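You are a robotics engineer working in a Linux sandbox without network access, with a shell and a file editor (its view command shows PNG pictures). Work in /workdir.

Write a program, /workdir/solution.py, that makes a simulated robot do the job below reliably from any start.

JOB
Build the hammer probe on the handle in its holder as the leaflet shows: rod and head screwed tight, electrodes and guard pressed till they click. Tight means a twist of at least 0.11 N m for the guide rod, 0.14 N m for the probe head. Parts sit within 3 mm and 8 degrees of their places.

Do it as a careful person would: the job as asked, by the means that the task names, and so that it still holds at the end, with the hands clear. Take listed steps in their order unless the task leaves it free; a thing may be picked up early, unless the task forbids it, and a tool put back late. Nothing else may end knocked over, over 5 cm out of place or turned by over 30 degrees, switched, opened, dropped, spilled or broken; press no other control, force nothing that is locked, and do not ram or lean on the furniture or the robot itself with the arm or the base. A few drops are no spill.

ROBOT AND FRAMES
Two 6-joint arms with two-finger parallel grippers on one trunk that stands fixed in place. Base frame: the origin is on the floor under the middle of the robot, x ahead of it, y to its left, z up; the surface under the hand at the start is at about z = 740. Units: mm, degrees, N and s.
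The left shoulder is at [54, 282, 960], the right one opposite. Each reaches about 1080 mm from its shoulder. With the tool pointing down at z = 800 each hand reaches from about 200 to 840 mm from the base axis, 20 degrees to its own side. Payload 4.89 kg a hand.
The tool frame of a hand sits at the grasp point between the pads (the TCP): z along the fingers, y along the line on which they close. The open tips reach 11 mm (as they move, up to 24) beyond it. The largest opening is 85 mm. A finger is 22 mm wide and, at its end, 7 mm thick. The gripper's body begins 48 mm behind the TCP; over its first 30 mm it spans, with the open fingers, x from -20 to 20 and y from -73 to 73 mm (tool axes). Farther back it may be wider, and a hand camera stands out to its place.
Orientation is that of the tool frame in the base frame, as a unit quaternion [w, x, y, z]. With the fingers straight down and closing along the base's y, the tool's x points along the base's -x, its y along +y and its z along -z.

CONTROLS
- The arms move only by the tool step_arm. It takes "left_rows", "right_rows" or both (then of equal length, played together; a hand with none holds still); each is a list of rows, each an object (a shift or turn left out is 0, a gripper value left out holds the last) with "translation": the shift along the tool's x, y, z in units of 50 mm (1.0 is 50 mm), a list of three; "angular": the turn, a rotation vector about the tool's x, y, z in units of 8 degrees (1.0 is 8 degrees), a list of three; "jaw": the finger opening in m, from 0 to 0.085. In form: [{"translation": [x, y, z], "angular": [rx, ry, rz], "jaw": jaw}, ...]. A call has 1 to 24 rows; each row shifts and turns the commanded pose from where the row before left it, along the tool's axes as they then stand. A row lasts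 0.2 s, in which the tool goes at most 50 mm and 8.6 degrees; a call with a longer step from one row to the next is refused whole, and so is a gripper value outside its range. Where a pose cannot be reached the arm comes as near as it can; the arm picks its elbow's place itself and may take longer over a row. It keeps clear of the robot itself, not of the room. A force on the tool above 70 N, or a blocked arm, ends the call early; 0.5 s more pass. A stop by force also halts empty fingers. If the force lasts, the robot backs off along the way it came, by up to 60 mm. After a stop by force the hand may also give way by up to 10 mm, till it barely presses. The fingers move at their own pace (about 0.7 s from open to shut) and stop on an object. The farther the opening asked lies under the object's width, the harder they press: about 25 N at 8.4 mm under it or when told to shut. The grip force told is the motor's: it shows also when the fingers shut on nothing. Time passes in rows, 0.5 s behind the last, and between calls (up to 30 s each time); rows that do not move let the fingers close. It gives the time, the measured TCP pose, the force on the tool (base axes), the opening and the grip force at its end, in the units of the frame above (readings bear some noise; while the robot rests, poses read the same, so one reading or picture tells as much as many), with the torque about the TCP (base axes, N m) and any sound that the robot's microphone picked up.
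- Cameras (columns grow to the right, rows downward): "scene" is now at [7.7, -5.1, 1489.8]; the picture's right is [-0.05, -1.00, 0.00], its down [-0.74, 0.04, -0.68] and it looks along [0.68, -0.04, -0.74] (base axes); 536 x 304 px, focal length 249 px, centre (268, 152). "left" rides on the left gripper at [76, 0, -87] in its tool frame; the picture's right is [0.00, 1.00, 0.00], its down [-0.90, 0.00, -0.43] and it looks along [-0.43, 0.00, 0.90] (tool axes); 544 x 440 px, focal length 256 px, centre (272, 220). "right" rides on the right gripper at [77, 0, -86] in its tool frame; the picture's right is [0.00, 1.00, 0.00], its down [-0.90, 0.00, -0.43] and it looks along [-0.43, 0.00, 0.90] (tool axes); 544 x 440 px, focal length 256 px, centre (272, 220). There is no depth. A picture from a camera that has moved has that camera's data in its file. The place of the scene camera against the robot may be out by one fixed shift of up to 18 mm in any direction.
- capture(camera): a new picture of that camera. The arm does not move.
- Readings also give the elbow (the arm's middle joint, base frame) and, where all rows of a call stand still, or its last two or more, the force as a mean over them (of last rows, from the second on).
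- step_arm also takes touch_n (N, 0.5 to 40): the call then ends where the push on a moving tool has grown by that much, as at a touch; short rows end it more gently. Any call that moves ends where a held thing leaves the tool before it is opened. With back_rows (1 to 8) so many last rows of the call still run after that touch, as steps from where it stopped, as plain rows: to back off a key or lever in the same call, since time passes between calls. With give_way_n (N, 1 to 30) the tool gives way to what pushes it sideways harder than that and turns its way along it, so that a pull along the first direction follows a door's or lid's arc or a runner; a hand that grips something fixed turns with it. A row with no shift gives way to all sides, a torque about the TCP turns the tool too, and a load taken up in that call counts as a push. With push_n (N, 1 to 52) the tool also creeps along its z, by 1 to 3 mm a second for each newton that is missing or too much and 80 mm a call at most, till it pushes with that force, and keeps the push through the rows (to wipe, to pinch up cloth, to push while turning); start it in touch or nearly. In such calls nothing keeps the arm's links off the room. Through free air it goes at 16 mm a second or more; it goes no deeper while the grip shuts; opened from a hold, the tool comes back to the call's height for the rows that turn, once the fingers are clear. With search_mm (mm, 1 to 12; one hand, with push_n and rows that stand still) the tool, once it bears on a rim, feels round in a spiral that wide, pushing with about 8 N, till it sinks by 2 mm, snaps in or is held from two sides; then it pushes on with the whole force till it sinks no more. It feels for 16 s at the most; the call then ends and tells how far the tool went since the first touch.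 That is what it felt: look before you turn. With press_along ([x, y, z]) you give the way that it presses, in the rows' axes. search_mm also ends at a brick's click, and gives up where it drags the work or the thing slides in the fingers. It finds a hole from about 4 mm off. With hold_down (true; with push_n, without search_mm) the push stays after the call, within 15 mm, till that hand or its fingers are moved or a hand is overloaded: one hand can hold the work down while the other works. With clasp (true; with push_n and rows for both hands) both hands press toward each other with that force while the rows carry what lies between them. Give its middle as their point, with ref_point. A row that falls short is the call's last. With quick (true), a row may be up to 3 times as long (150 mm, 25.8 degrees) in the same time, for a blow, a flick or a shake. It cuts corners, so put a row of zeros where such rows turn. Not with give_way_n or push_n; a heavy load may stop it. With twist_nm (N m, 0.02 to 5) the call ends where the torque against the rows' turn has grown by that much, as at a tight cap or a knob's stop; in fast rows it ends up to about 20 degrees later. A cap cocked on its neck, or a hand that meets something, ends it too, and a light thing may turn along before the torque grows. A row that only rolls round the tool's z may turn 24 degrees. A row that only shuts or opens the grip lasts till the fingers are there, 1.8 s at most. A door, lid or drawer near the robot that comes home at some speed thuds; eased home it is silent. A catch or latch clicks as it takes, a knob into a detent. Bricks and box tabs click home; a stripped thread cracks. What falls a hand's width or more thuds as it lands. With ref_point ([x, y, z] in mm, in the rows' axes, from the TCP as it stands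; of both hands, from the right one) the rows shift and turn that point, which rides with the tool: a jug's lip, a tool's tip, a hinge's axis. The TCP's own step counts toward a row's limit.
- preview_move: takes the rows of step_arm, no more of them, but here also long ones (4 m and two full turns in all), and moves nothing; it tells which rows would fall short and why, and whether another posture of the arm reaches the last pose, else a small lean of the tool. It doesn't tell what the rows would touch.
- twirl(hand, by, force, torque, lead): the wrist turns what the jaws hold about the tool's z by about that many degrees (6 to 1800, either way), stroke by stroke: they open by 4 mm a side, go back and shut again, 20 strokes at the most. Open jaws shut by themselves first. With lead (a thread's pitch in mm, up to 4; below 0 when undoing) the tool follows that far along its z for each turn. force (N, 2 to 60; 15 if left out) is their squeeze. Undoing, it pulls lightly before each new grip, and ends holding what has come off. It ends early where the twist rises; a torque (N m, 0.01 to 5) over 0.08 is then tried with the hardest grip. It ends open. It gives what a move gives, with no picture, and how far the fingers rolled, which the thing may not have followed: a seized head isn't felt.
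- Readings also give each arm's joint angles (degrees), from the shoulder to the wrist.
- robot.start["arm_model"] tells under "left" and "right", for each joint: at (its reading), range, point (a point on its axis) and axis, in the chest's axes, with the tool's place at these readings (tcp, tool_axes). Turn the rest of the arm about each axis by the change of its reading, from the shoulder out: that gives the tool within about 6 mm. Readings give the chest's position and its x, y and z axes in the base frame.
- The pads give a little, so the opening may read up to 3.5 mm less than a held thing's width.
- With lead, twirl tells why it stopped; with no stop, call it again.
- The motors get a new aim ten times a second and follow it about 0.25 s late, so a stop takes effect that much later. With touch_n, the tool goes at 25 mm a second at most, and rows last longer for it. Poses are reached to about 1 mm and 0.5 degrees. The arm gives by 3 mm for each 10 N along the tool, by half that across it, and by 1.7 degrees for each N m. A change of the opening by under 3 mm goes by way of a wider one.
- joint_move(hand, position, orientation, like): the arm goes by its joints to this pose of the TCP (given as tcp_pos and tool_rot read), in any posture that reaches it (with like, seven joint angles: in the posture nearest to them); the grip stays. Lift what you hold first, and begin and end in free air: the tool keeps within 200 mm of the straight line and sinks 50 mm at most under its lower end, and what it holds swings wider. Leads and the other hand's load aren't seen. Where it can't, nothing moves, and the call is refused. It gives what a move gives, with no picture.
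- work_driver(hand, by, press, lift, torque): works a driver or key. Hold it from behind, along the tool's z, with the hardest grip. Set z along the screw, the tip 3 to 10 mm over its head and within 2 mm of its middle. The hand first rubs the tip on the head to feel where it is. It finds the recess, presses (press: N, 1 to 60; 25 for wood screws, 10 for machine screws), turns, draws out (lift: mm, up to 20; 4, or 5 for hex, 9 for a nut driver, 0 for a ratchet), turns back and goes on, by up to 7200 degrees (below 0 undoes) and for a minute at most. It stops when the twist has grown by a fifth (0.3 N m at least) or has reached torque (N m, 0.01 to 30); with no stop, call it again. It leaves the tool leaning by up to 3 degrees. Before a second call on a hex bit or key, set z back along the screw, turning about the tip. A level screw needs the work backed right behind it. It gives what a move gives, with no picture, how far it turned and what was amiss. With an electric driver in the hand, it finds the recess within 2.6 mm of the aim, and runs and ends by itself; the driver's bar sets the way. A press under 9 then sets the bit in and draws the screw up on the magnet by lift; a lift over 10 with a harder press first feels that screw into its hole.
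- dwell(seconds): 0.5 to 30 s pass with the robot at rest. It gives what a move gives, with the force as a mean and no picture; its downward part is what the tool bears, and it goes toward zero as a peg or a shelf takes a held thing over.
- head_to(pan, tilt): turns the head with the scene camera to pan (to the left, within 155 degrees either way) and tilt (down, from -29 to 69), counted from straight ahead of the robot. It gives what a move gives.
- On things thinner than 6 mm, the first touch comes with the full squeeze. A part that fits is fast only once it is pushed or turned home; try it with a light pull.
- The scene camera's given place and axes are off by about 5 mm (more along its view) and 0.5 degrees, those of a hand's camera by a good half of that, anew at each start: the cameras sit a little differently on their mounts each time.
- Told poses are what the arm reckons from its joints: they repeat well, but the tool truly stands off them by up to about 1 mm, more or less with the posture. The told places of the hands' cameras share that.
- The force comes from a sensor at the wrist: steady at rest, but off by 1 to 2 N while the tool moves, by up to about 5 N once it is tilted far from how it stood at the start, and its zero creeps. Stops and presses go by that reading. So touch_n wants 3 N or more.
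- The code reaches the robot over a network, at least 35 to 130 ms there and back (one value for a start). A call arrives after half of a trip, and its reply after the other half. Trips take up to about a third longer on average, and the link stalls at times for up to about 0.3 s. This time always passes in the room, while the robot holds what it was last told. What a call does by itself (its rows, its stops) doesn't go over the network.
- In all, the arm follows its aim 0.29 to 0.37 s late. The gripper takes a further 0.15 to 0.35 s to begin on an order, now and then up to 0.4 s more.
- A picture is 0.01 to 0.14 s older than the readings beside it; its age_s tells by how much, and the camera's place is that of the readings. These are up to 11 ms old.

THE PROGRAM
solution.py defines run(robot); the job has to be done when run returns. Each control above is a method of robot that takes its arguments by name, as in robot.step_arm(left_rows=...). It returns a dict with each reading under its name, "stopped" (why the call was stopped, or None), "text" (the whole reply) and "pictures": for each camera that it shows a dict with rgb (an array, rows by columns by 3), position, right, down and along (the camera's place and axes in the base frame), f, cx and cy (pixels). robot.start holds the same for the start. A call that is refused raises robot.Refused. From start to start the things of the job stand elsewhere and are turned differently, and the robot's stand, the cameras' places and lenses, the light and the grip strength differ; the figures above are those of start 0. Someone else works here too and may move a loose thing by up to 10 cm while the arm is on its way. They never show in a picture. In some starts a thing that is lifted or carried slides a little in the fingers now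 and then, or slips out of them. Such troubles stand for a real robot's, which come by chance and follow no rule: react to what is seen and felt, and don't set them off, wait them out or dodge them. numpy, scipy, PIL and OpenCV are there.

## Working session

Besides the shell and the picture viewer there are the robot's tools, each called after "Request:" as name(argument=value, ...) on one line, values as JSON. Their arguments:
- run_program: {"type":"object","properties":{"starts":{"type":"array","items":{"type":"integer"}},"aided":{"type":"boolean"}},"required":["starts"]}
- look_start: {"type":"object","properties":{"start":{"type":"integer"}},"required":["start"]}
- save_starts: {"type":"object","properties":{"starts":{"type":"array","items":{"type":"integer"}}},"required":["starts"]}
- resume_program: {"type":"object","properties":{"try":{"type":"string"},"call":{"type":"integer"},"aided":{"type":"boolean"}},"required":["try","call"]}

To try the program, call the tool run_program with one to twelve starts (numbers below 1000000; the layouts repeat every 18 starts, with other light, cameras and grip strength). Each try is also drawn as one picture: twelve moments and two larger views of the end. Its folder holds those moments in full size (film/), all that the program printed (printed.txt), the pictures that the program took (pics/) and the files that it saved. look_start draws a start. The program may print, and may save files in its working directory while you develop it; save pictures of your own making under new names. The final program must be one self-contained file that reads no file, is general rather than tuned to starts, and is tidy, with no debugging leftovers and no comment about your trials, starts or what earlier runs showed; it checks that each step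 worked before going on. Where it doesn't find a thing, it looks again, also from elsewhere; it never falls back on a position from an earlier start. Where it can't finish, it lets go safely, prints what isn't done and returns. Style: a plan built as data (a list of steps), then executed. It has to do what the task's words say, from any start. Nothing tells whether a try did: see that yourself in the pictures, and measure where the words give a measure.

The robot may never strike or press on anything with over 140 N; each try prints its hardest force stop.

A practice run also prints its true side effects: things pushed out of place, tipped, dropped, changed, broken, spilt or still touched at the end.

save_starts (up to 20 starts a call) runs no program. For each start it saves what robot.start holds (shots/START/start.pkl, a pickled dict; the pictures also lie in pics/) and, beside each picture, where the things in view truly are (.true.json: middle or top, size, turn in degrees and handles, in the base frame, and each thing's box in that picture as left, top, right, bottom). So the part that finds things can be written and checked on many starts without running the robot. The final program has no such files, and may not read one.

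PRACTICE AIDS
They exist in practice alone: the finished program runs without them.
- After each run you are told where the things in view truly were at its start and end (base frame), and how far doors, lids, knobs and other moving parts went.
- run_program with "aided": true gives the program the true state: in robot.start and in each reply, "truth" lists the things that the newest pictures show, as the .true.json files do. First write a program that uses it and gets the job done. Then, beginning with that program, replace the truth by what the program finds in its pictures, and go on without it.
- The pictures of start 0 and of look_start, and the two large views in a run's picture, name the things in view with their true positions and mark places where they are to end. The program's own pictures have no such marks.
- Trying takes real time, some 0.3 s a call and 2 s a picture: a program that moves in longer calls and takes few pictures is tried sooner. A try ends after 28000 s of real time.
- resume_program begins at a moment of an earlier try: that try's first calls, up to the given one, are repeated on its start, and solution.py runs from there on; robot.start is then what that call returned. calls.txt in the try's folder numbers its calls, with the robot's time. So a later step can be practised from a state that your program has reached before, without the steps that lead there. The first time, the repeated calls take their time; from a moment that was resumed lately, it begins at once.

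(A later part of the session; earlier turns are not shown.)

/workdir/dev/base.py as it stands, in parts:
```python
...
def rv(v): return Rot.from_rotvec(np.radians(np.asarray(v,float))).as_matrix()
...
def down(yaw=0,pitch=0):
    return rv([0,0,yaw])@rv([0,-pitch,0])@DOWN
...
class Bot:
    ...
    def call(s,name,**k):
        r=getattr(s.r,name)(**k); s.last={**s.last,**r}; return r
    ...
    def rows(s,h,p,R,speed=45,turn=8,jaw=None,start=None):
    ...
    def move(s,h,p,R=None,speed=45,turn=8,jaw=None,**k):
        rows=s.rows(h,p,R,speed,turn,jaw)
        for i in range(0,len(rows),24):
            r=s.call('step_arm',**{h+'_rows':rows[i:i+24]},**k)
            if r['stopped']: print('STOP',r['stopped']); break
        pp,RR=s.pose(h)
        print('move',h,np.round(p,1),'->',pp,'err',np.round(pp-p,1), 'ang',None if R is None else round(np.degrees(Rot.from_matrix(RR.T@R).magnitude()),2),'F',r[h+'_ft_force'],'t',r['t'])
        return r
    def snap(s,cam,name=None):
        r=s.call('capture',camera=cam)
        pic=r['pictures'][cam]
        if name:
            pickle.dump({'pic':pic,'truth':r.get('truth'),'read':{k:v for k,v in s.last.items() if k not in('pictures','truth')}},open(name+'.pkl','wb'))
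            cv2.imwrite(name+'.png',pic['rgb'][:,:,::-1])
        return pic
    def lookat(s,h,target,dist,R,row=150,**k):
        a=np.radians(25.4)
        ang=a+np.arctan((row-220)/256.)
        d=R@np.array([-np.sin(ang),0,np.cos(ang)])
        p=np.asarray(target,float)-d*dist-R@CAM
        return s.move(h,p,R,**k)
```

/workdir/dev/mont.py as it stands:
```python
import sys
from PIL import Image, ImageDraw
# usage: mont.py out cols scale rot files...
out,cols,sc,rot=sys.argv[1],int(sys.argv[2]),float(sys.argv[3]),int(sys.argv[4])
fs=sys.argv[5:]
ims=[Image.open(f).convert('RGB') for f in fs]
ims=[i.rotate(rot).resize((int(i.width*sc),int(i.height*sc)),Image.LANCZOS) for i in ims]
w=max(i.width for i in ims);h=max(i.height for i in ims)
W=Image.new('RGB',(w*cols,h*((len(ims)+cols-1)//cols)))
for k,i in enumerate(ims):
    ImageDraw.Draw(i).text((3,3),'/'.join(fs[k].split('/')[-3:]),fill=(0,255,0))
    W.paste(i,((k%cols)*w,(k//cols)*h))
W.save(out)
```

View /workdir/pics/m.png

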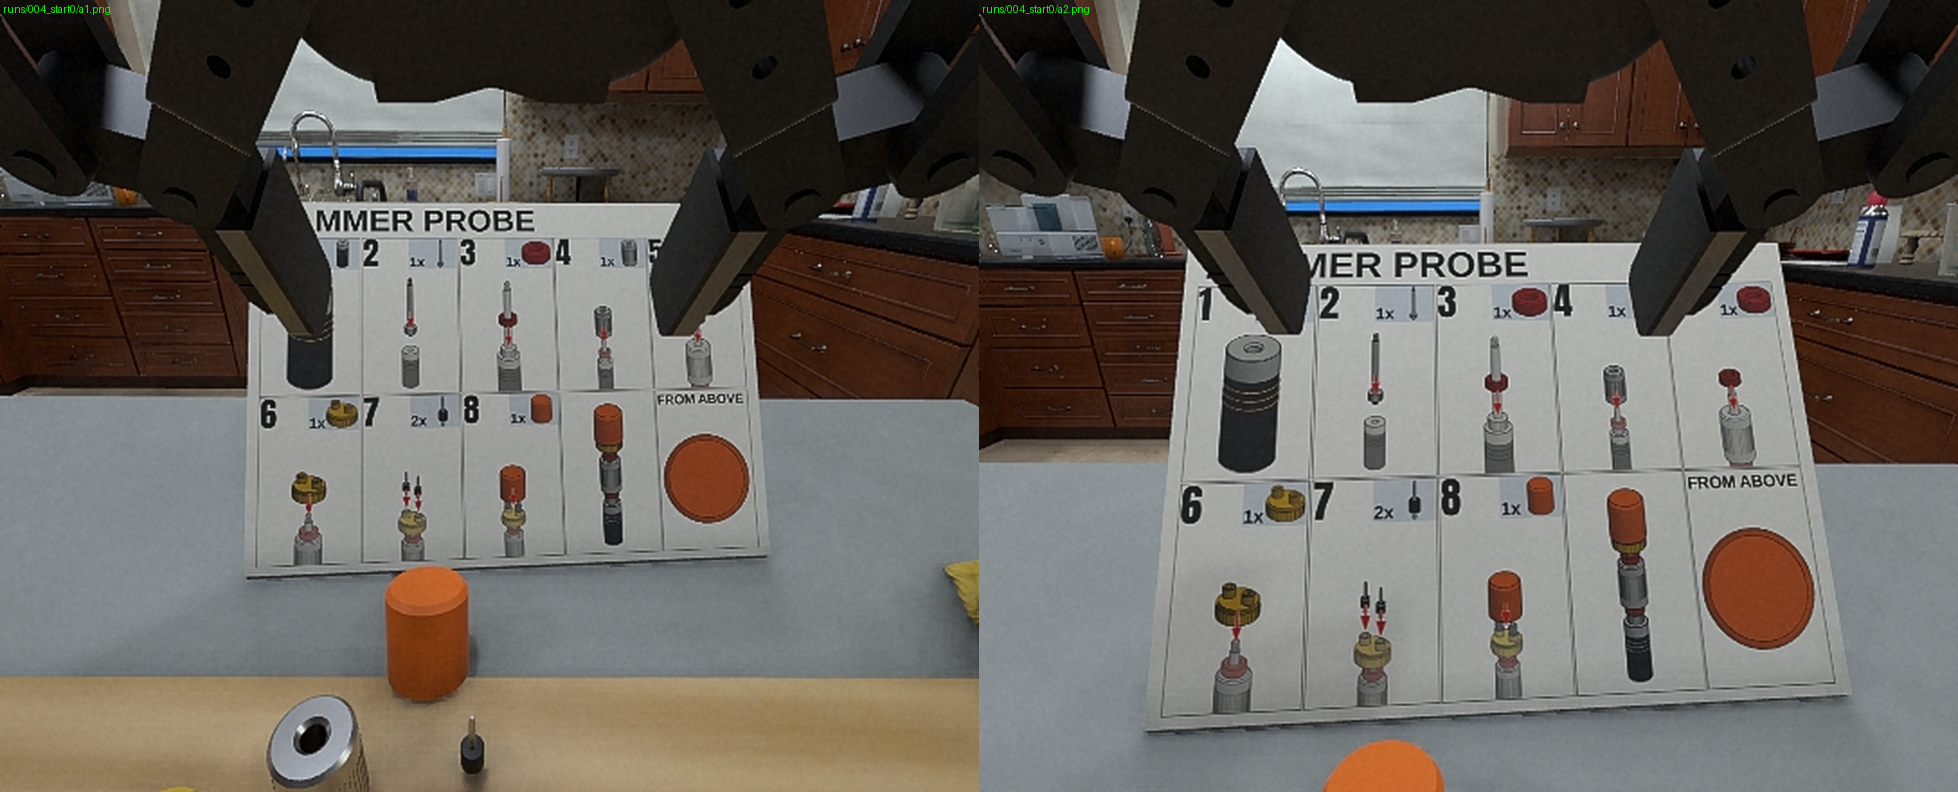

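```bash
cd /workdir; cat > dev/e2.py <<'EOF'
def run(robot):
    b=Bot(robot)
    b.move('left',[560,350,1040],down())
    b.move('right',[780,20,1000],down(0,40))
    R=down(0,45)
    for i,t in enumerate([[1055,50,915],[1055,-50,915],[1025,70,820],[1020,-30,820]]):
        b.lookat('right',t,165,R,row=170)
        b.snap('right','l%d'%i)
    b.move('right',[750,0,1000],down(0,0))
    b.lookat('right',[710,30,827],160,down(0,0),row=190); b.snap('right','handle')
    b.lookat('right',[710,30,790],170,down(0,25),row=190); b.snap('right','handle2')
    b.move('right',[600,-50,950],down(0,0))
    b.lookat('right',[588,-78,771],150,down(0,20),row=190); b.snap('right','el')
    b.lookat('right',[520,53,760],150,down(0,0),row=190); b.snap('right','buf')
    b.lookat('right',[620,-190,760],170,down(0,0),row=190); b.snap('right','block')
    b.move('right',[600,-300,1000],down(0,0))
    b.lookat('left',[589,193,771],170,down(0,0),row=190); b.snap('left','rod')
    b.lookat('left',[589,193,771],170,down(0,30),row=190); b.snap('left','rod2')
    b.move('left',[650,200,950],down(0,0))
    b.lookat('left',[763,162,771],160,down(0,0),row=190); b.snap('left','head')
    b.lookat('left',[763,162,771],170,down(0,25),row=190); b.snap('left','head2')
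    b.move('left',[650,200,950],down(0,0))
    b.lookat('left',[783,93,800],170,down(0,10),row=190); b.snap('left','weight')
EOF
cat dev/base.py dev/e2.py > solution.py
```

```text
(no output)
```

Request:
run_program(starts=[0], aided=true)

```text
start 0: the program ran to its end; ended at 39 s after 35 calls; force stops 0; side effects: none; picture: runs/005_start0/film.png
truly, at the start (base frame, mm): rubber buffer middle [520.0, 53.0, 755.0], turned -22.0 degrees; rubber buffer middle [744.0, -243.0, 755.0], turned -27.0 degrees; slide weight middle [783.0, 93.0, 780.0], turned 144.0 degrees; guide rod middle [589.0, 193.0, 771.0], turned 0.0 degrees; probe head middle [763.0, 162.0, 763.0], turned 96.0 degrees; electrode middle [800.0, 27.0, 771.0], turned 33.0 degrees; electrode middle [588.0, -78.0, 771.0], turned 41.0 degrees; electrode guard middle [864.0, 56.0, 774.0], turned -30.0 degrees; folded teal t-shirt middle [623.0, -408.0, 771.0], turned -89.0 degrees; folded teal t-shirt middle [617.0, -403.0, 750.0], turned -91.0 degrees; probe handle middle [710.0, 30.0, 788.0], turned -90.0 degrees; red long-sleeved top middle [750.0, 448.0, 768.0], its own corners (two of the hem, then the upper outer ends) [[763.0, 364.0, 744.0], [719.0, 373.0, 741.0], [677.0, 452.0, 755.0], [748.0, 508.0, 755.0]], the middle of its top edge [669.0, 469.0, 753.0], 15% lying open; hammer probe parts board middle [680.0, 30.0, 761.0], turned -90.0 degrees; yellow t-shirt middle [843.0, -395.0, 769.0], its own corners (two of the hem, then the upper outer ends) [[892.0, -415.0, 742.0], [826.0, -410.0, 741.0], [758.0, -416.0, 741.0], [909.0, -357.0, 741.0]], the middle of its top edge [789.0, -380.0, 762.0], 20% lying open
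truly, at the end (base frame, mm): rubber buffer middle [520.0, 53.0, 755.0], turned -22.0 degrees; rubber buffer middle [744.0, -243.0, 755.0], turned -27.0 degrees; slide weight middle [783.0, 93.0, 780.0], turned 144.0 degrees; guide rod middle [589.0, 193.0, 771.0], turned 0.0 degrees; probe head middle [763.0, 162.0, 763.0], turned 96.0 degrees; electrode middle [800.0, 27.0, 771.0], turned 33.0 degrees; electrode middle [588.0, -78.0, 771.0], turned 41.0 degrees; electrode guard middle [864.0, 56.0, 774.0], turned -30.0 degrees; probe handle middle [710.0, 30.0, 788.0], turned -90.0 degrees; hammer probe parts board middle [680.0, 30.0, 761.0], turned -90.0 degrees; folded teal t-shirt middle [623.0, -408.0, 771.0], turned -89.0 degrees; hammer probe leaflet middle [1039.0, 2.0, 873.0], turned -87.0 degrees; folded teal t-shirt middle [617.0, -403.0, 750.0], turned -91.0 degrees; yellow t-shirt middle [843.0, -395.0, 769.0], its own corners (two of the hem, then the upper outer ends) [[892.0, -415.0, 742.0], [826.0, -410.0, 741.0], [758.0, -416.0, 741.0], [909.0, -357.0, 741.0]], the middle of its top edge [789.0, -380.0, 762.0], 20% lying open; red long-sleeved top middle [750.0, 448.0, 768.0], its own corners (two of the hem, then the upper outer ends) [[763.0, 364.0, 744.0], [719.0, 373.0, 741.0], [677.0, 452.0, 755.0], [748.0, 508.0, 755.0]], the middle of its top edge [669.0, 469.0, 753.0], 15% lying open
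move left [ 560  350 1040] -> [ 559.6  350.9 1040. ] err [-0.4  0.9  0. ] ang 0.23 F [0.1, -0.5, -0.2] t 1.1
move right [ 780   20 1000] -> [780.2  19.7 999.6] err [ 0.2 -0.3 -0.4] ang 0.18 F [0.5, 1.0, -1.9] t 4.4
move right [1028.3   50.   992. ] -> [986.2  46.1 993.1] err [-42.1  -3.9   1.1] ang 1.06 F [0.9, 0.6, -2.4] t 7.5
move right [1028.3  -50.   992. ] -> [1029.   -49.6  992.3] err [0.7 0.4 0.3] ang 0.12 F [1.1, 0.6, -1.6] t 9.0
move right [998.3  70.  897. ] -> [1006.7   33.2  925.2] err [  8.4 -36.8  28.2] ang 0.38 F [0.7, 1.1, -2.5] t 10.5
move right [993.3 -30.  897. ] -> [992.7 -30.4 897.7] err [-0.6 -0.4  0.7] ang 0.26 F [0.5, 0.6, -2.3] t 12.2
move right [ 750    0 1000] -> [7.506e+02 3.000e-01 1.000e+03] err [0.6 0.3 0. ] ang 0.47 F [-0.1, -0.4, -0.1] t 14.3
move right [735.2  30.  892. ] -> [734.3  29.7 892.5] err [-0.9 -0.3  0.5] ang 0.47 F [0.1, -0.6, -0.3] t 15.7
move right [698.4  30.  866.8] -> [698.4  30.6 866.5] err [-0.   0.6 -0.3] ang 0.07 F [1.0, 0.6, -0.7] t 17.6
move right [600 -50 950] -> [599.6 -50.1 950.2] err [-0.4 -0.1  0.2] ang 0.2 F [-0.2, -0.5, -0.3] t 19.3
move right [595.7 -78.  832.9] -> [596.  -78.3 833.5] err [ 0.3 -0.3  0.6] ang 0.3 F [0.5, 0.1, -0.6] t 20.8
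move right [548.4  53.  815.6] -> [548.4  53.  814.8] err [ 0.   0.  -0.8] ang 0.36 F [-0.1, -0.9, -0.2] t 22.6
move right [ 642.  -190.   834.5] -> [ 641.9 -190.4  834.7] err [-0.1 -0.4  0.2] ang 0.28 F [0.1, -0.5, 0.1] t 24.7
move right [ 600 -300 1000] -> [ 599.9 -299.4 1000.3] err [-0.1  0.6  0.3] ang 0.2 F [0.0, -0.1, -0.1] t 26.7
move left [611.  193.  845.5] -> [611.5 193.3 845.9] err [0.5 0.3 0.4] ang 0.16 F [-0.1, -0.1, 0.1] t 28.6
move left [570.8 193.  846.5] -> [570.7 193.8 846.2] err [-0.1  0.8 -0.3] ang 0.49 F [-0.8, -0.5, -0.1] t 30.3
move left [650 200 950] -> [650.2 199.1 950.1] err [ 0.2 -0.9  0.1] ang 0.38 F [-0.3, 0.3, 0.2] t 32.2
move left [788.2 162.  836. ] -> [788.1 161.8 835.4] err [-0.1 -0.2 -0.6] ang 0.28 F [-0.1, 0.2, -0.1] t 34.0
move left [751.4 162.  847.8] -> [751.3 161.6 848.7] err [-0.1 -0.4  0.9] ang 0.44 F [-0.8, -0.4, -0.1] t 35.7
move left [650 200 950] -> [650.  199.9 950.3] err [ 0.  -0.1  0.3] ang 0.56 F [0.3, -0.1, 0.2] t 37.5
move left [791.7  93.  877.2] -> [791.2  93.4 874.8] err [-0.5  0.4 -2.4] ang 0.8 F [-0.6, -0.1, -0.1] t 39.2
```

```bash
cd /workdir; d=runs/005_start0; python3 dev/mont.py pics/m.png 2 1.7 180 $d/l0.png $d/l1.png $d/l2.png $d/l3.png;  python3 dev/mont.py pics/m2.png 3 1.2 180 $d/{handle,handle2,el,buf,block,rod,rod2,head,head2,weight}.png
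```

```text
(no output)
```

View /workdir/pics/m.png

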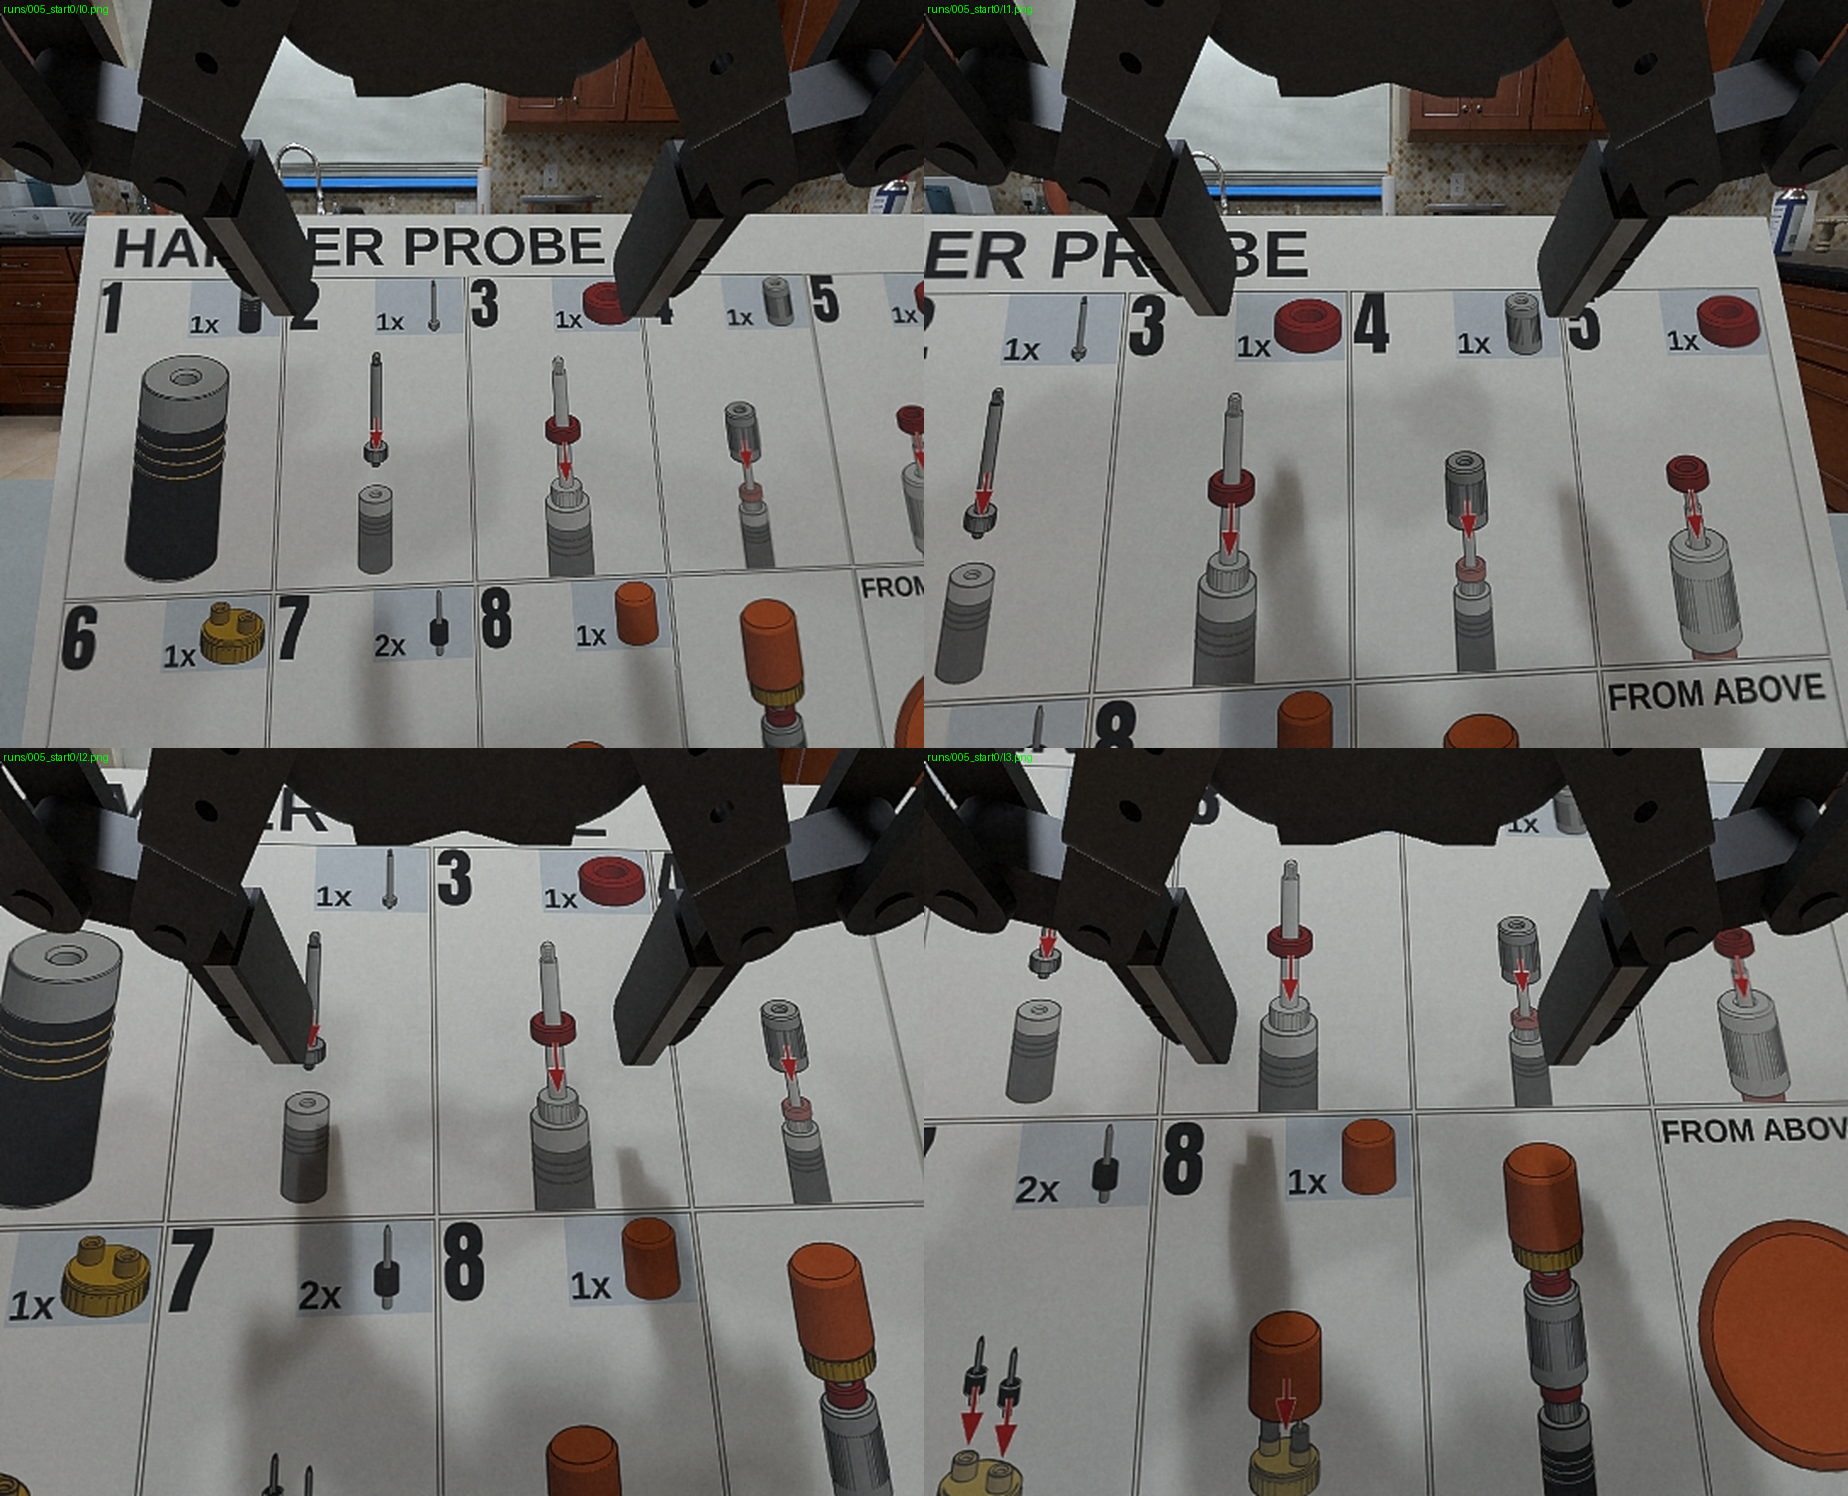

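View /workdir/pics/m2.png

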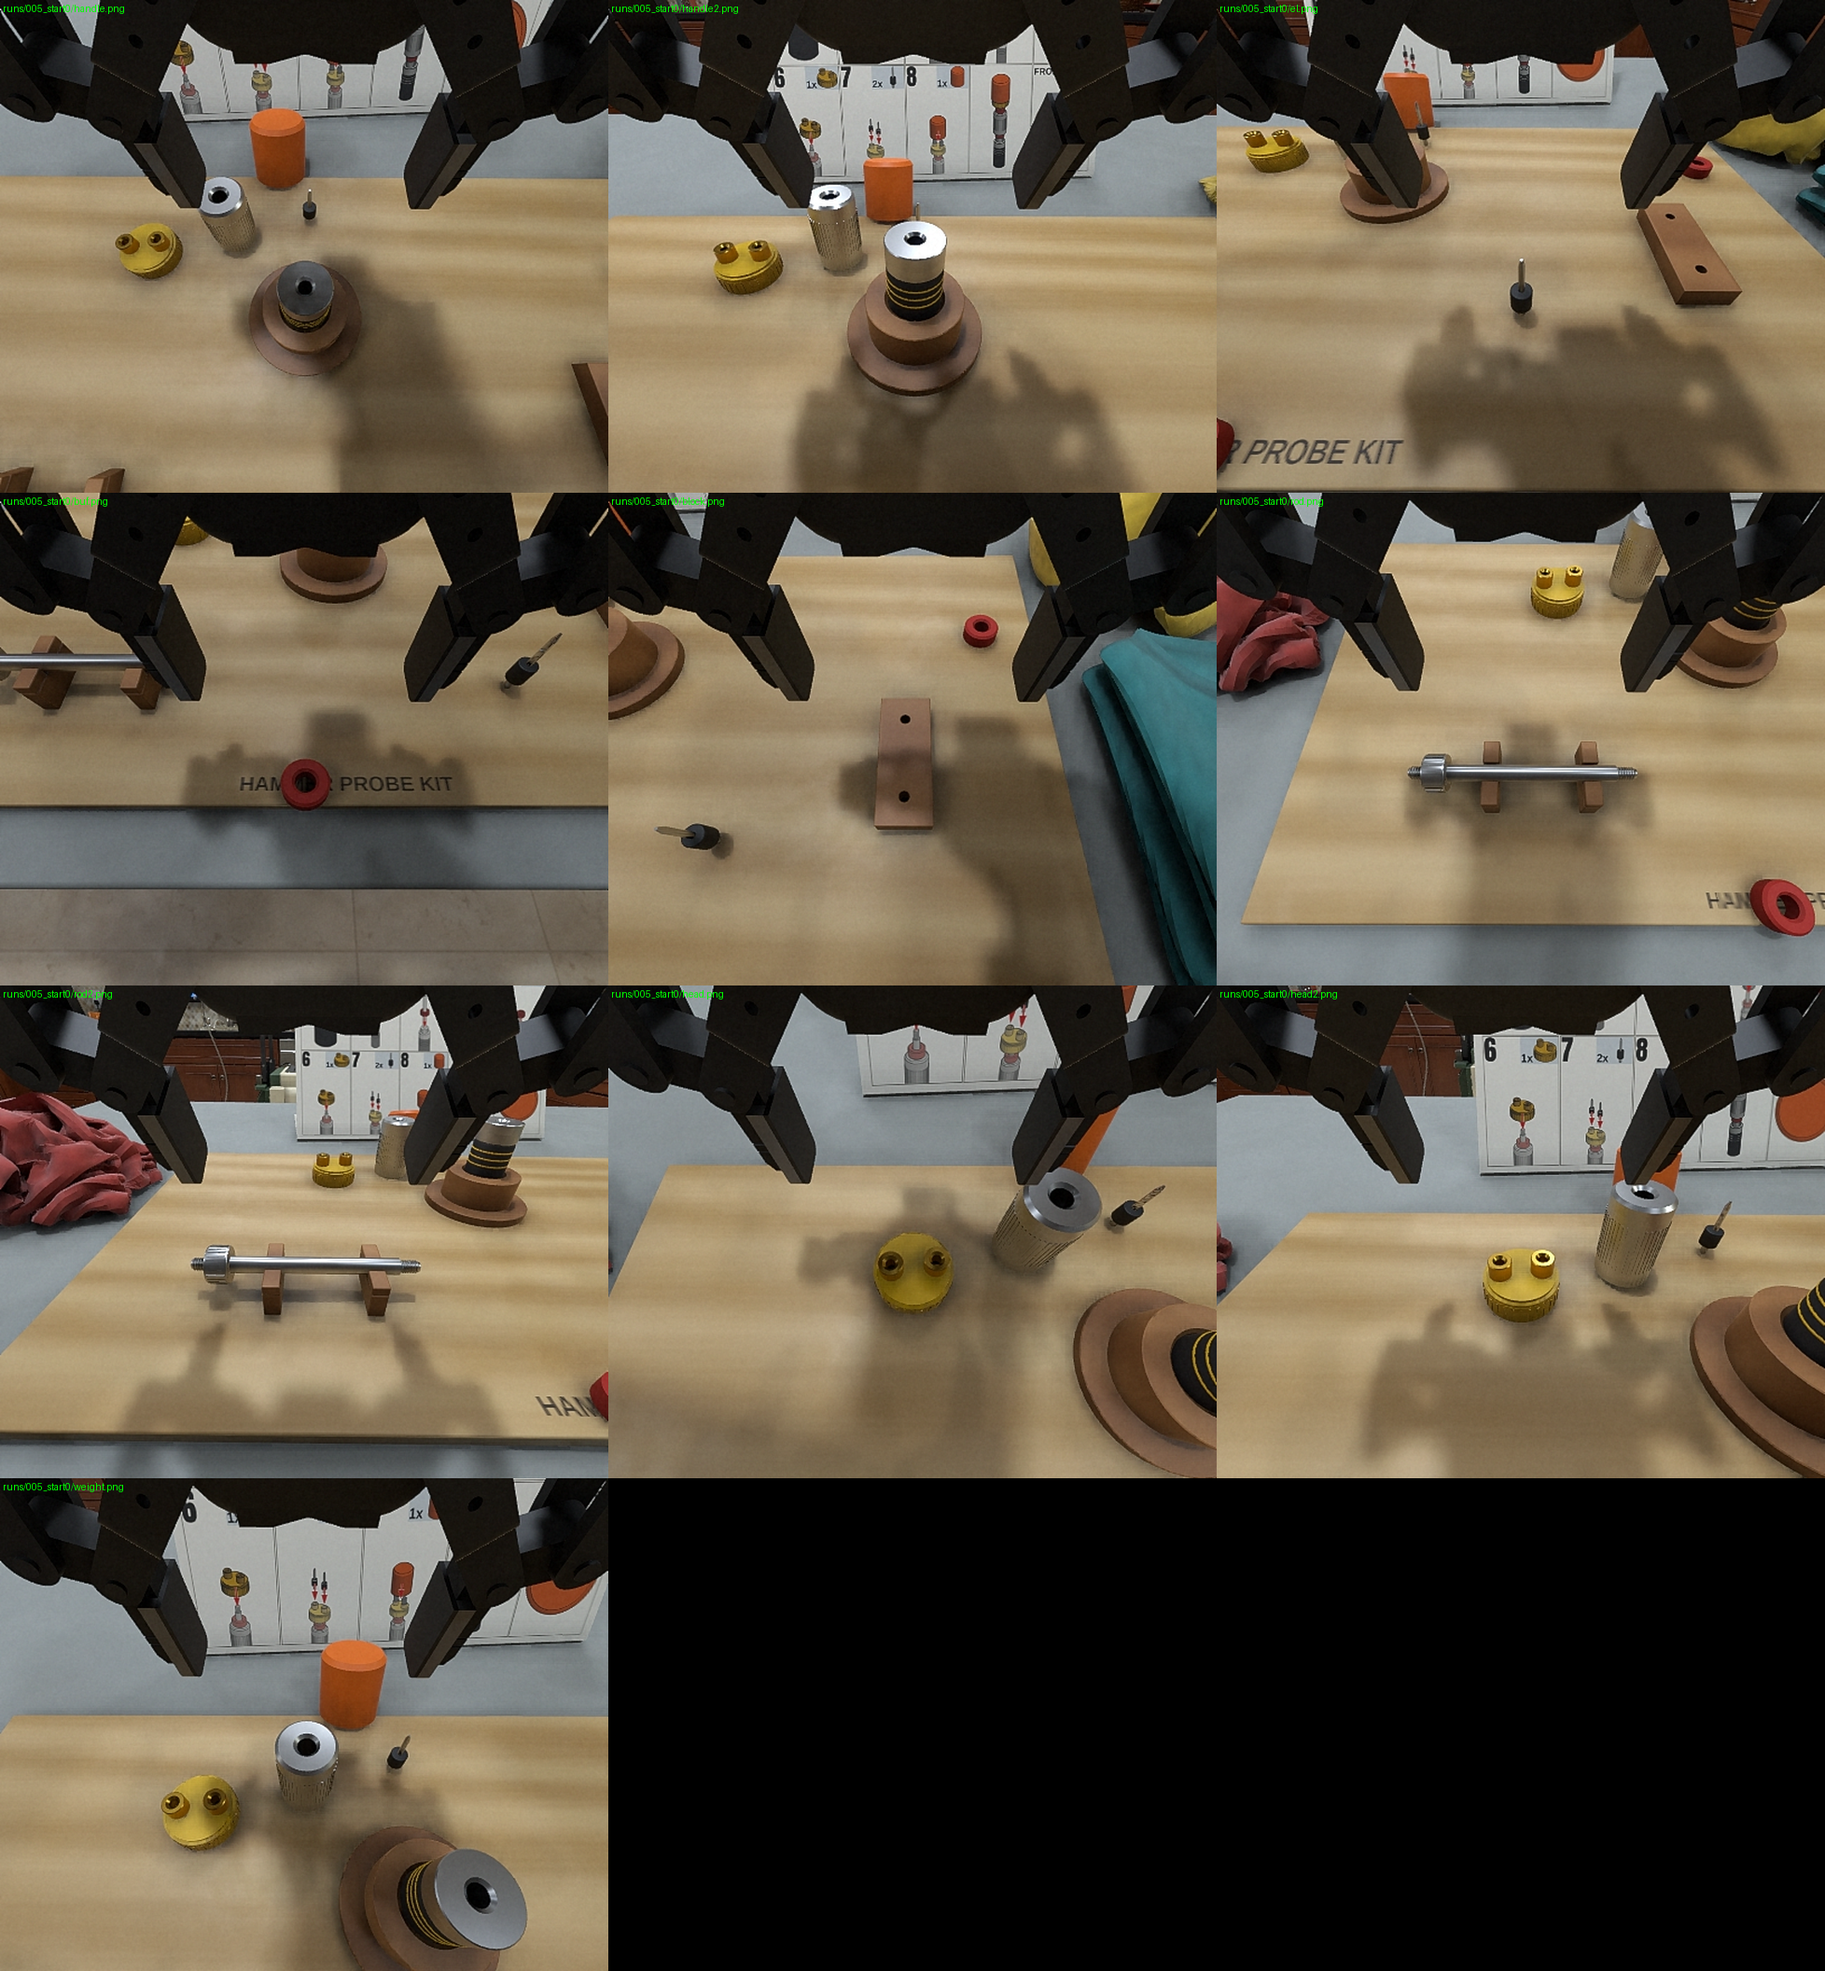

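```bash
cd /workdir; cat > dev/zoom.py <<'EOF'
import pickle,numpy as np,cv2,sys
def proj(pic,P):
    d=np.asarray(P,float)-pic['position']
    z=d@pic['along']
    return np.stack([pic['cx']+pic['f']*(d@pic['right'])/z,pic['cy']+pic['f']*(d@pic['down'])/z],-1)
def ortho(pic,c,u,v,hw,hh,s=6):
    # resample on the plane through c spanned by u, v; s px per mm
    X,Y=np.meshgrid(np.arange(-hw*s,hw*s+1)/s,np.arange(-hh*s,hh*s+1)/s)
    P=np.asarray(c,float)+X[...,None]*np.asarray(u,float)+Y[...,None]*np.asarray(v,float)
    q=proj(pic,P).astype(np.float32)-0.5
    im=cv2.remap(np.ascontiguousarray(pic['rgb'][:,:,::-1]),q[...,0],q[...,1],cv2.INTER_CUBIC)
    for x in range(-hw//5*5,hw+1,5):
        cv2.line(im,((x+hw)*s,0),((x+hw)*s,14 if x%10==0 else 7),(0,255,0),1)
        if x%10==0: cv2.putText(im,str(x),((x+hw)*s-8,26),0,0.4,(0,255,0),1)
    for y in range(-hh//5*5,hh+1,5):
        cv2.line(im,(0,(y+hh)*s),(14 if y%10==0 else 7,(y+hh)*s),(0,255,0),1)
        if y%10==0: cv2.putText(im,str(y),(16,(y+hh)*s+4),0,0.4,(0,255,0),1)
    cv2.drawMarker(im,(hw*s,hh*s),(255,0,255),cv2.MARKER_CROSS,14,1)
    return im
def load(f): return pickle.load(open(f,'rb'))['pic']
EOF
python3 - <<'EOF'
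import sys; sys.path.insert(0,'dev')
from zoom import *
d='runs/005_start0/'
a=ortho(load(d+'rod.pkl'),[589,193,771],[0,-1,0],[-1,0,0],80,30,10)
b=ortho(load(d+'rod2.pkl'),[589,193,771],[0,-1,0],[-0.7,0,-0.7],80,30,10)
c=np.hstack([ortho(load(d+'handle.pkl'),[710,30,827],[0,-1,0],[-1,0,0],20,30,10),
 ortho(load(d+'buf.pkl'),[520,53,761],[0,-1,0],[-1,0,0],20,30,10),
 ortho(load(d+'weight.pkl'),[783,93,811],[0,-1,0],[-1,0,0],20,30,10),
 ortho(load(d+'el.pkl'),[588,-78,771.5],[0,-1,0],[0,0,-1],20,30,10)])[:,:1601]
e=np.hstack([ortho(load(d+'head.pkl'),[763,162,778],[0,-1,0],[-1,0,0],30,30,10),
 ortho(load(d+'rod2.pkl'),[763,162,763.5],[0,-1,0],[0,0,-1],25,30,10),
 ortho(load(d+'head2.pkl'),[763,162,778],[0,-1,0],[-1,0,0],25,30,10)])[:,:1601]
cv2.imwrite('pics/m.png',np.vstack([a,b[100:500],c,e]))
EOF
```

```text
(no output)
```

View /workdir/pics/m.png

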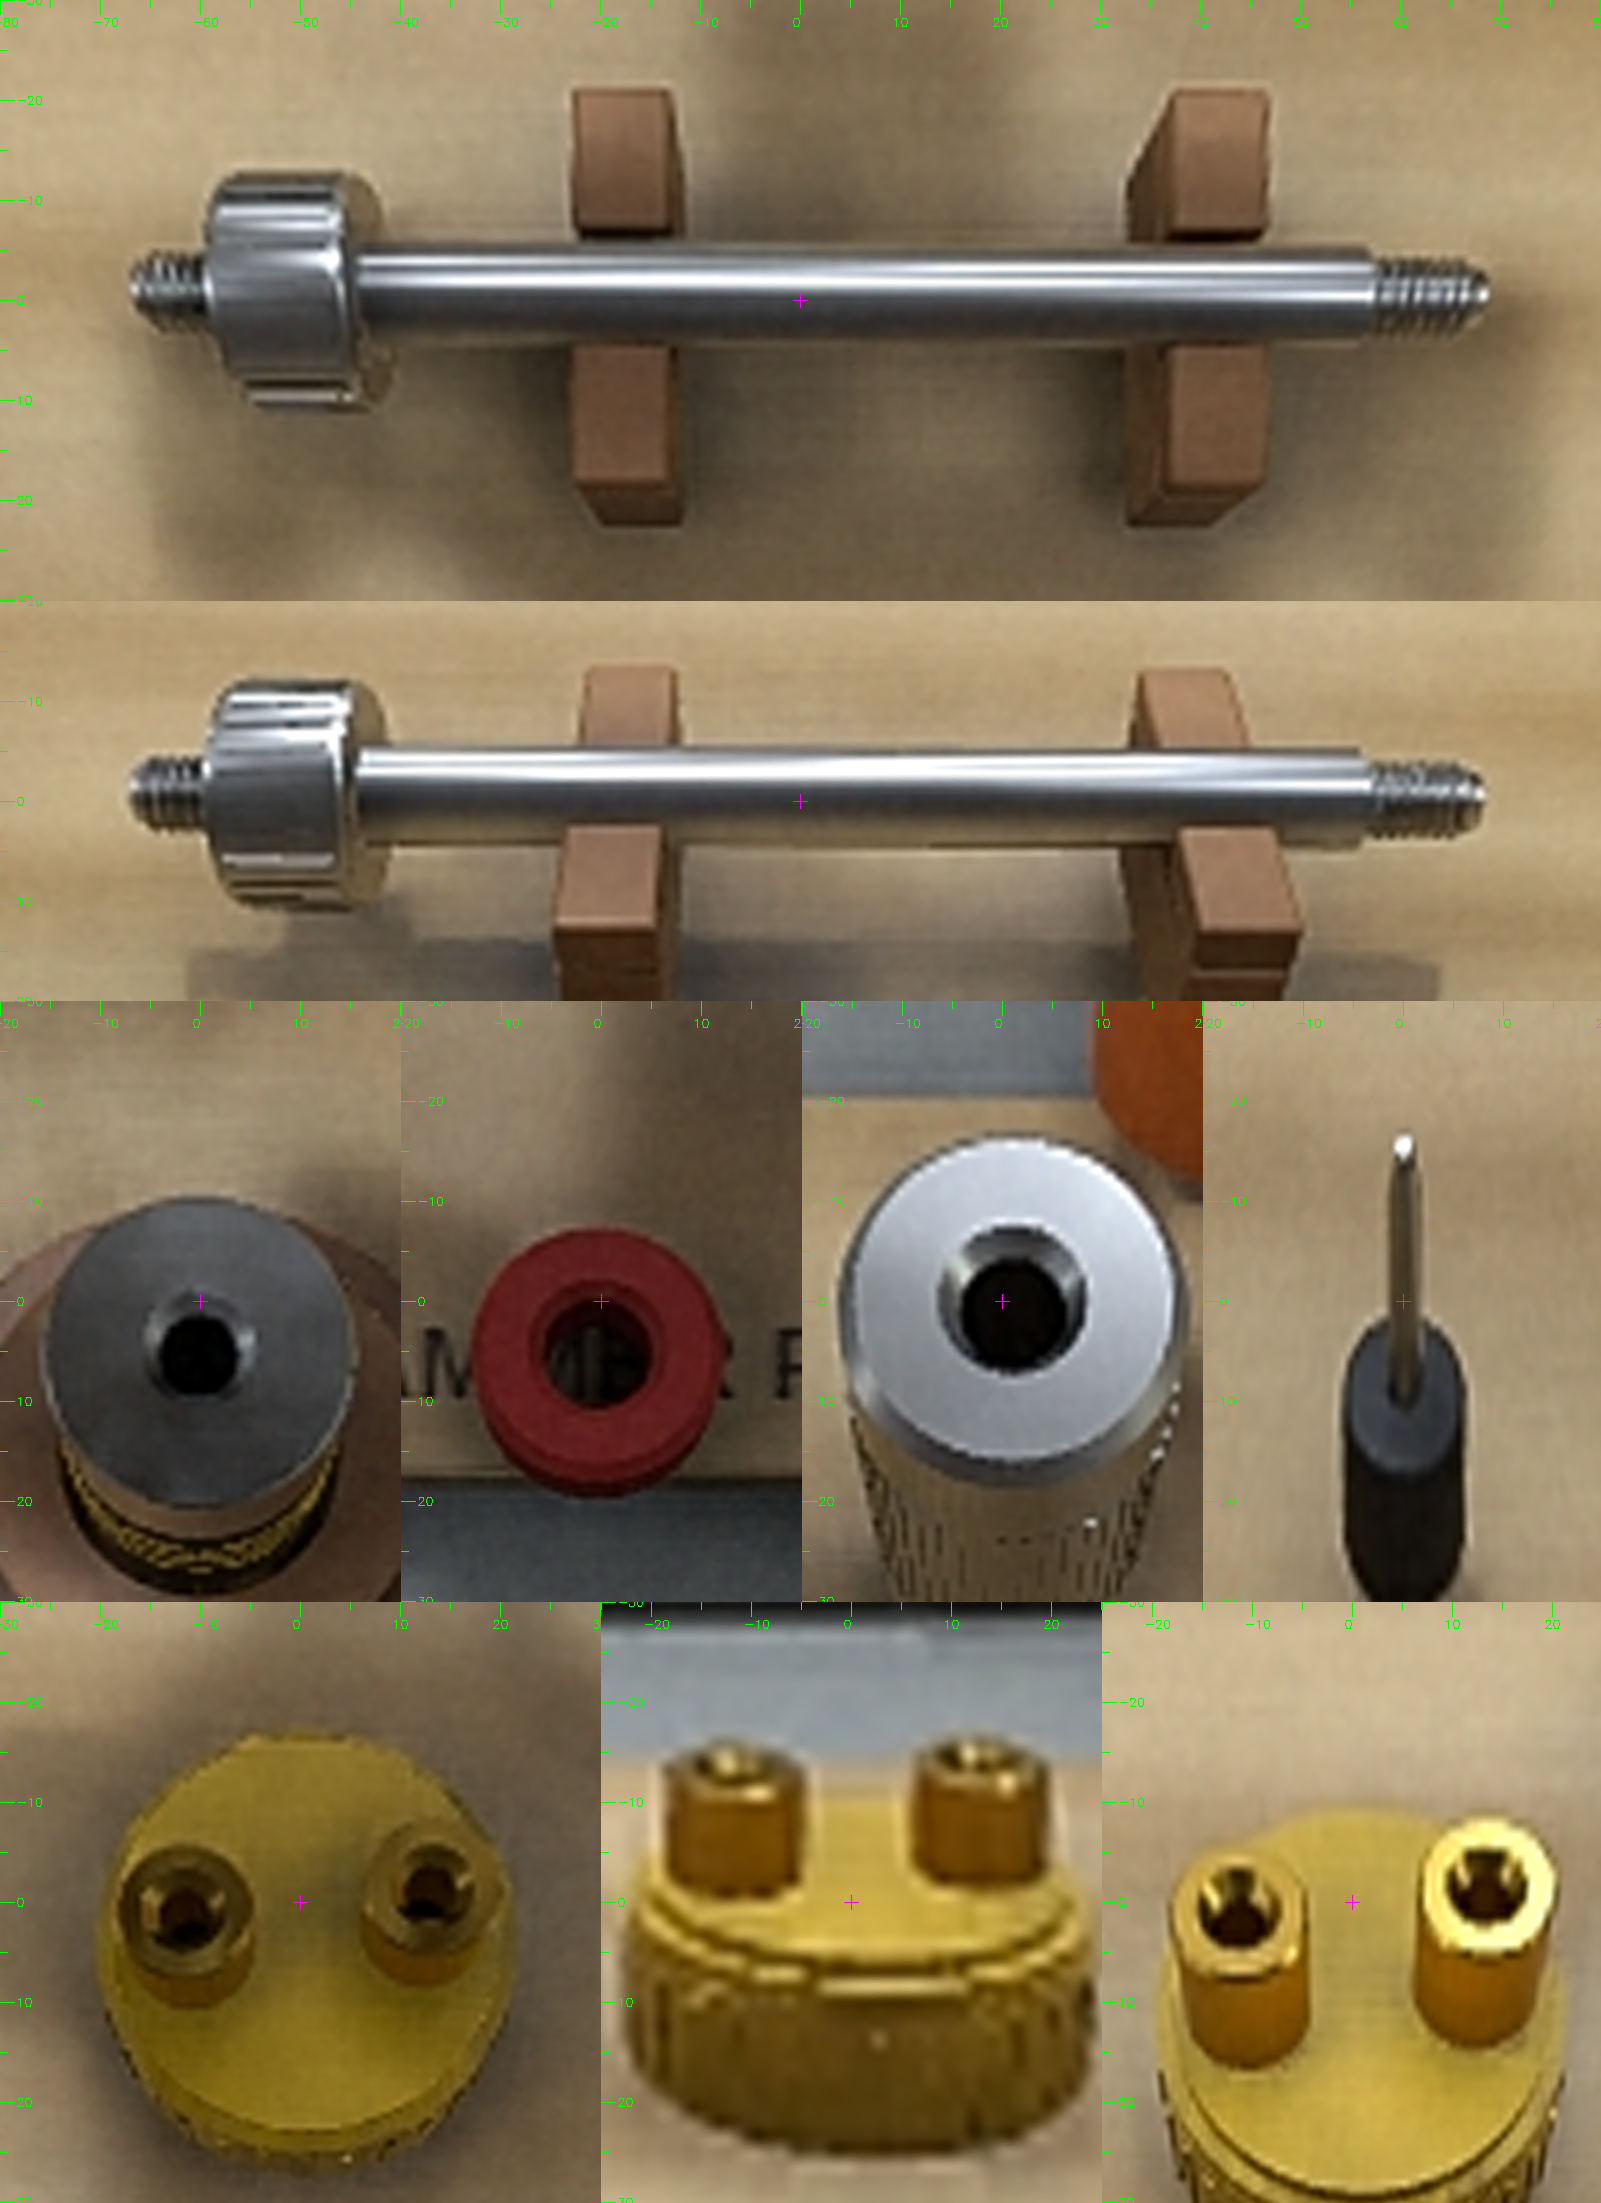

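```bash
cd /workdir
cat > dev/e3.py <<'EOF'
def run(robot):
    b=Bot(robot)
    b.move('left',[560,350,1040],down())
    b.move('right',[650,-100,950],down())
    for i in range(3):
        r=b.call('dwell',seconds=0.5); print('dwell',r['right_tcp_pos'],r['right_tool_rot'])
    for i in range(3):
        r=b.call('step_arm',right_rows=[{}]); print('zero',r['right_tcp_pos'],r['right_tool_rot'])
    for i in range(5):
        r=b.call('step_arm',right_rows=[{'translation':[0,0,0.004]}]); print('0.2z',r['right_tcp_pos'],r['right_tool_rot'])
    for i in range(5):
        r=b.call('step_arm',right_rows=[{'translation':[0,0,0.2]}]); print('10z',r['right_tcp_pos'],r['right_tool_rot'])
    for i in range(4):
        b.move('right',[650,-100,950],down())
    for i in range(4):
        b.move('right',[700,-100,900+20*i],down(30*i))
        r=b.call('dwell',seconds=0.5); print('dwell',r['right_tcp_pos'],r['right_tool_rot'])
        b.move('right',[700,-100,900+20*i],down(30*i))
    b.move('right',[600,-100,950],down(0))
    print(robot.preview_move(right_rows=b.rows('right',[950,100,770],down(),200,90)))
    R=rv([-65,0,0])@down(-90)
    print(R)
    b.move('left',[600,300,1040],down(-90))
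    b.move('left',[600,150,1000],R)
    print(b.last['text'])
    b.snap('left','g0')
    b.call('step_arm',right_rows=[{'jaw':0.012}]); print(b.last['text'])
    b.snap('left','g1'); b.snap('right','r1')
    b.move('right',[600,-100,950],down(-90))
    b.snap('left','g2')
    b.call('step_arm',right_rows=[{'jaw':0.05}])
    b.snap('left','g3'); b.snap('right','r3')
EOF
cat dev/base.py dev/e3.py > solution.py
```

```text
(no output)
```

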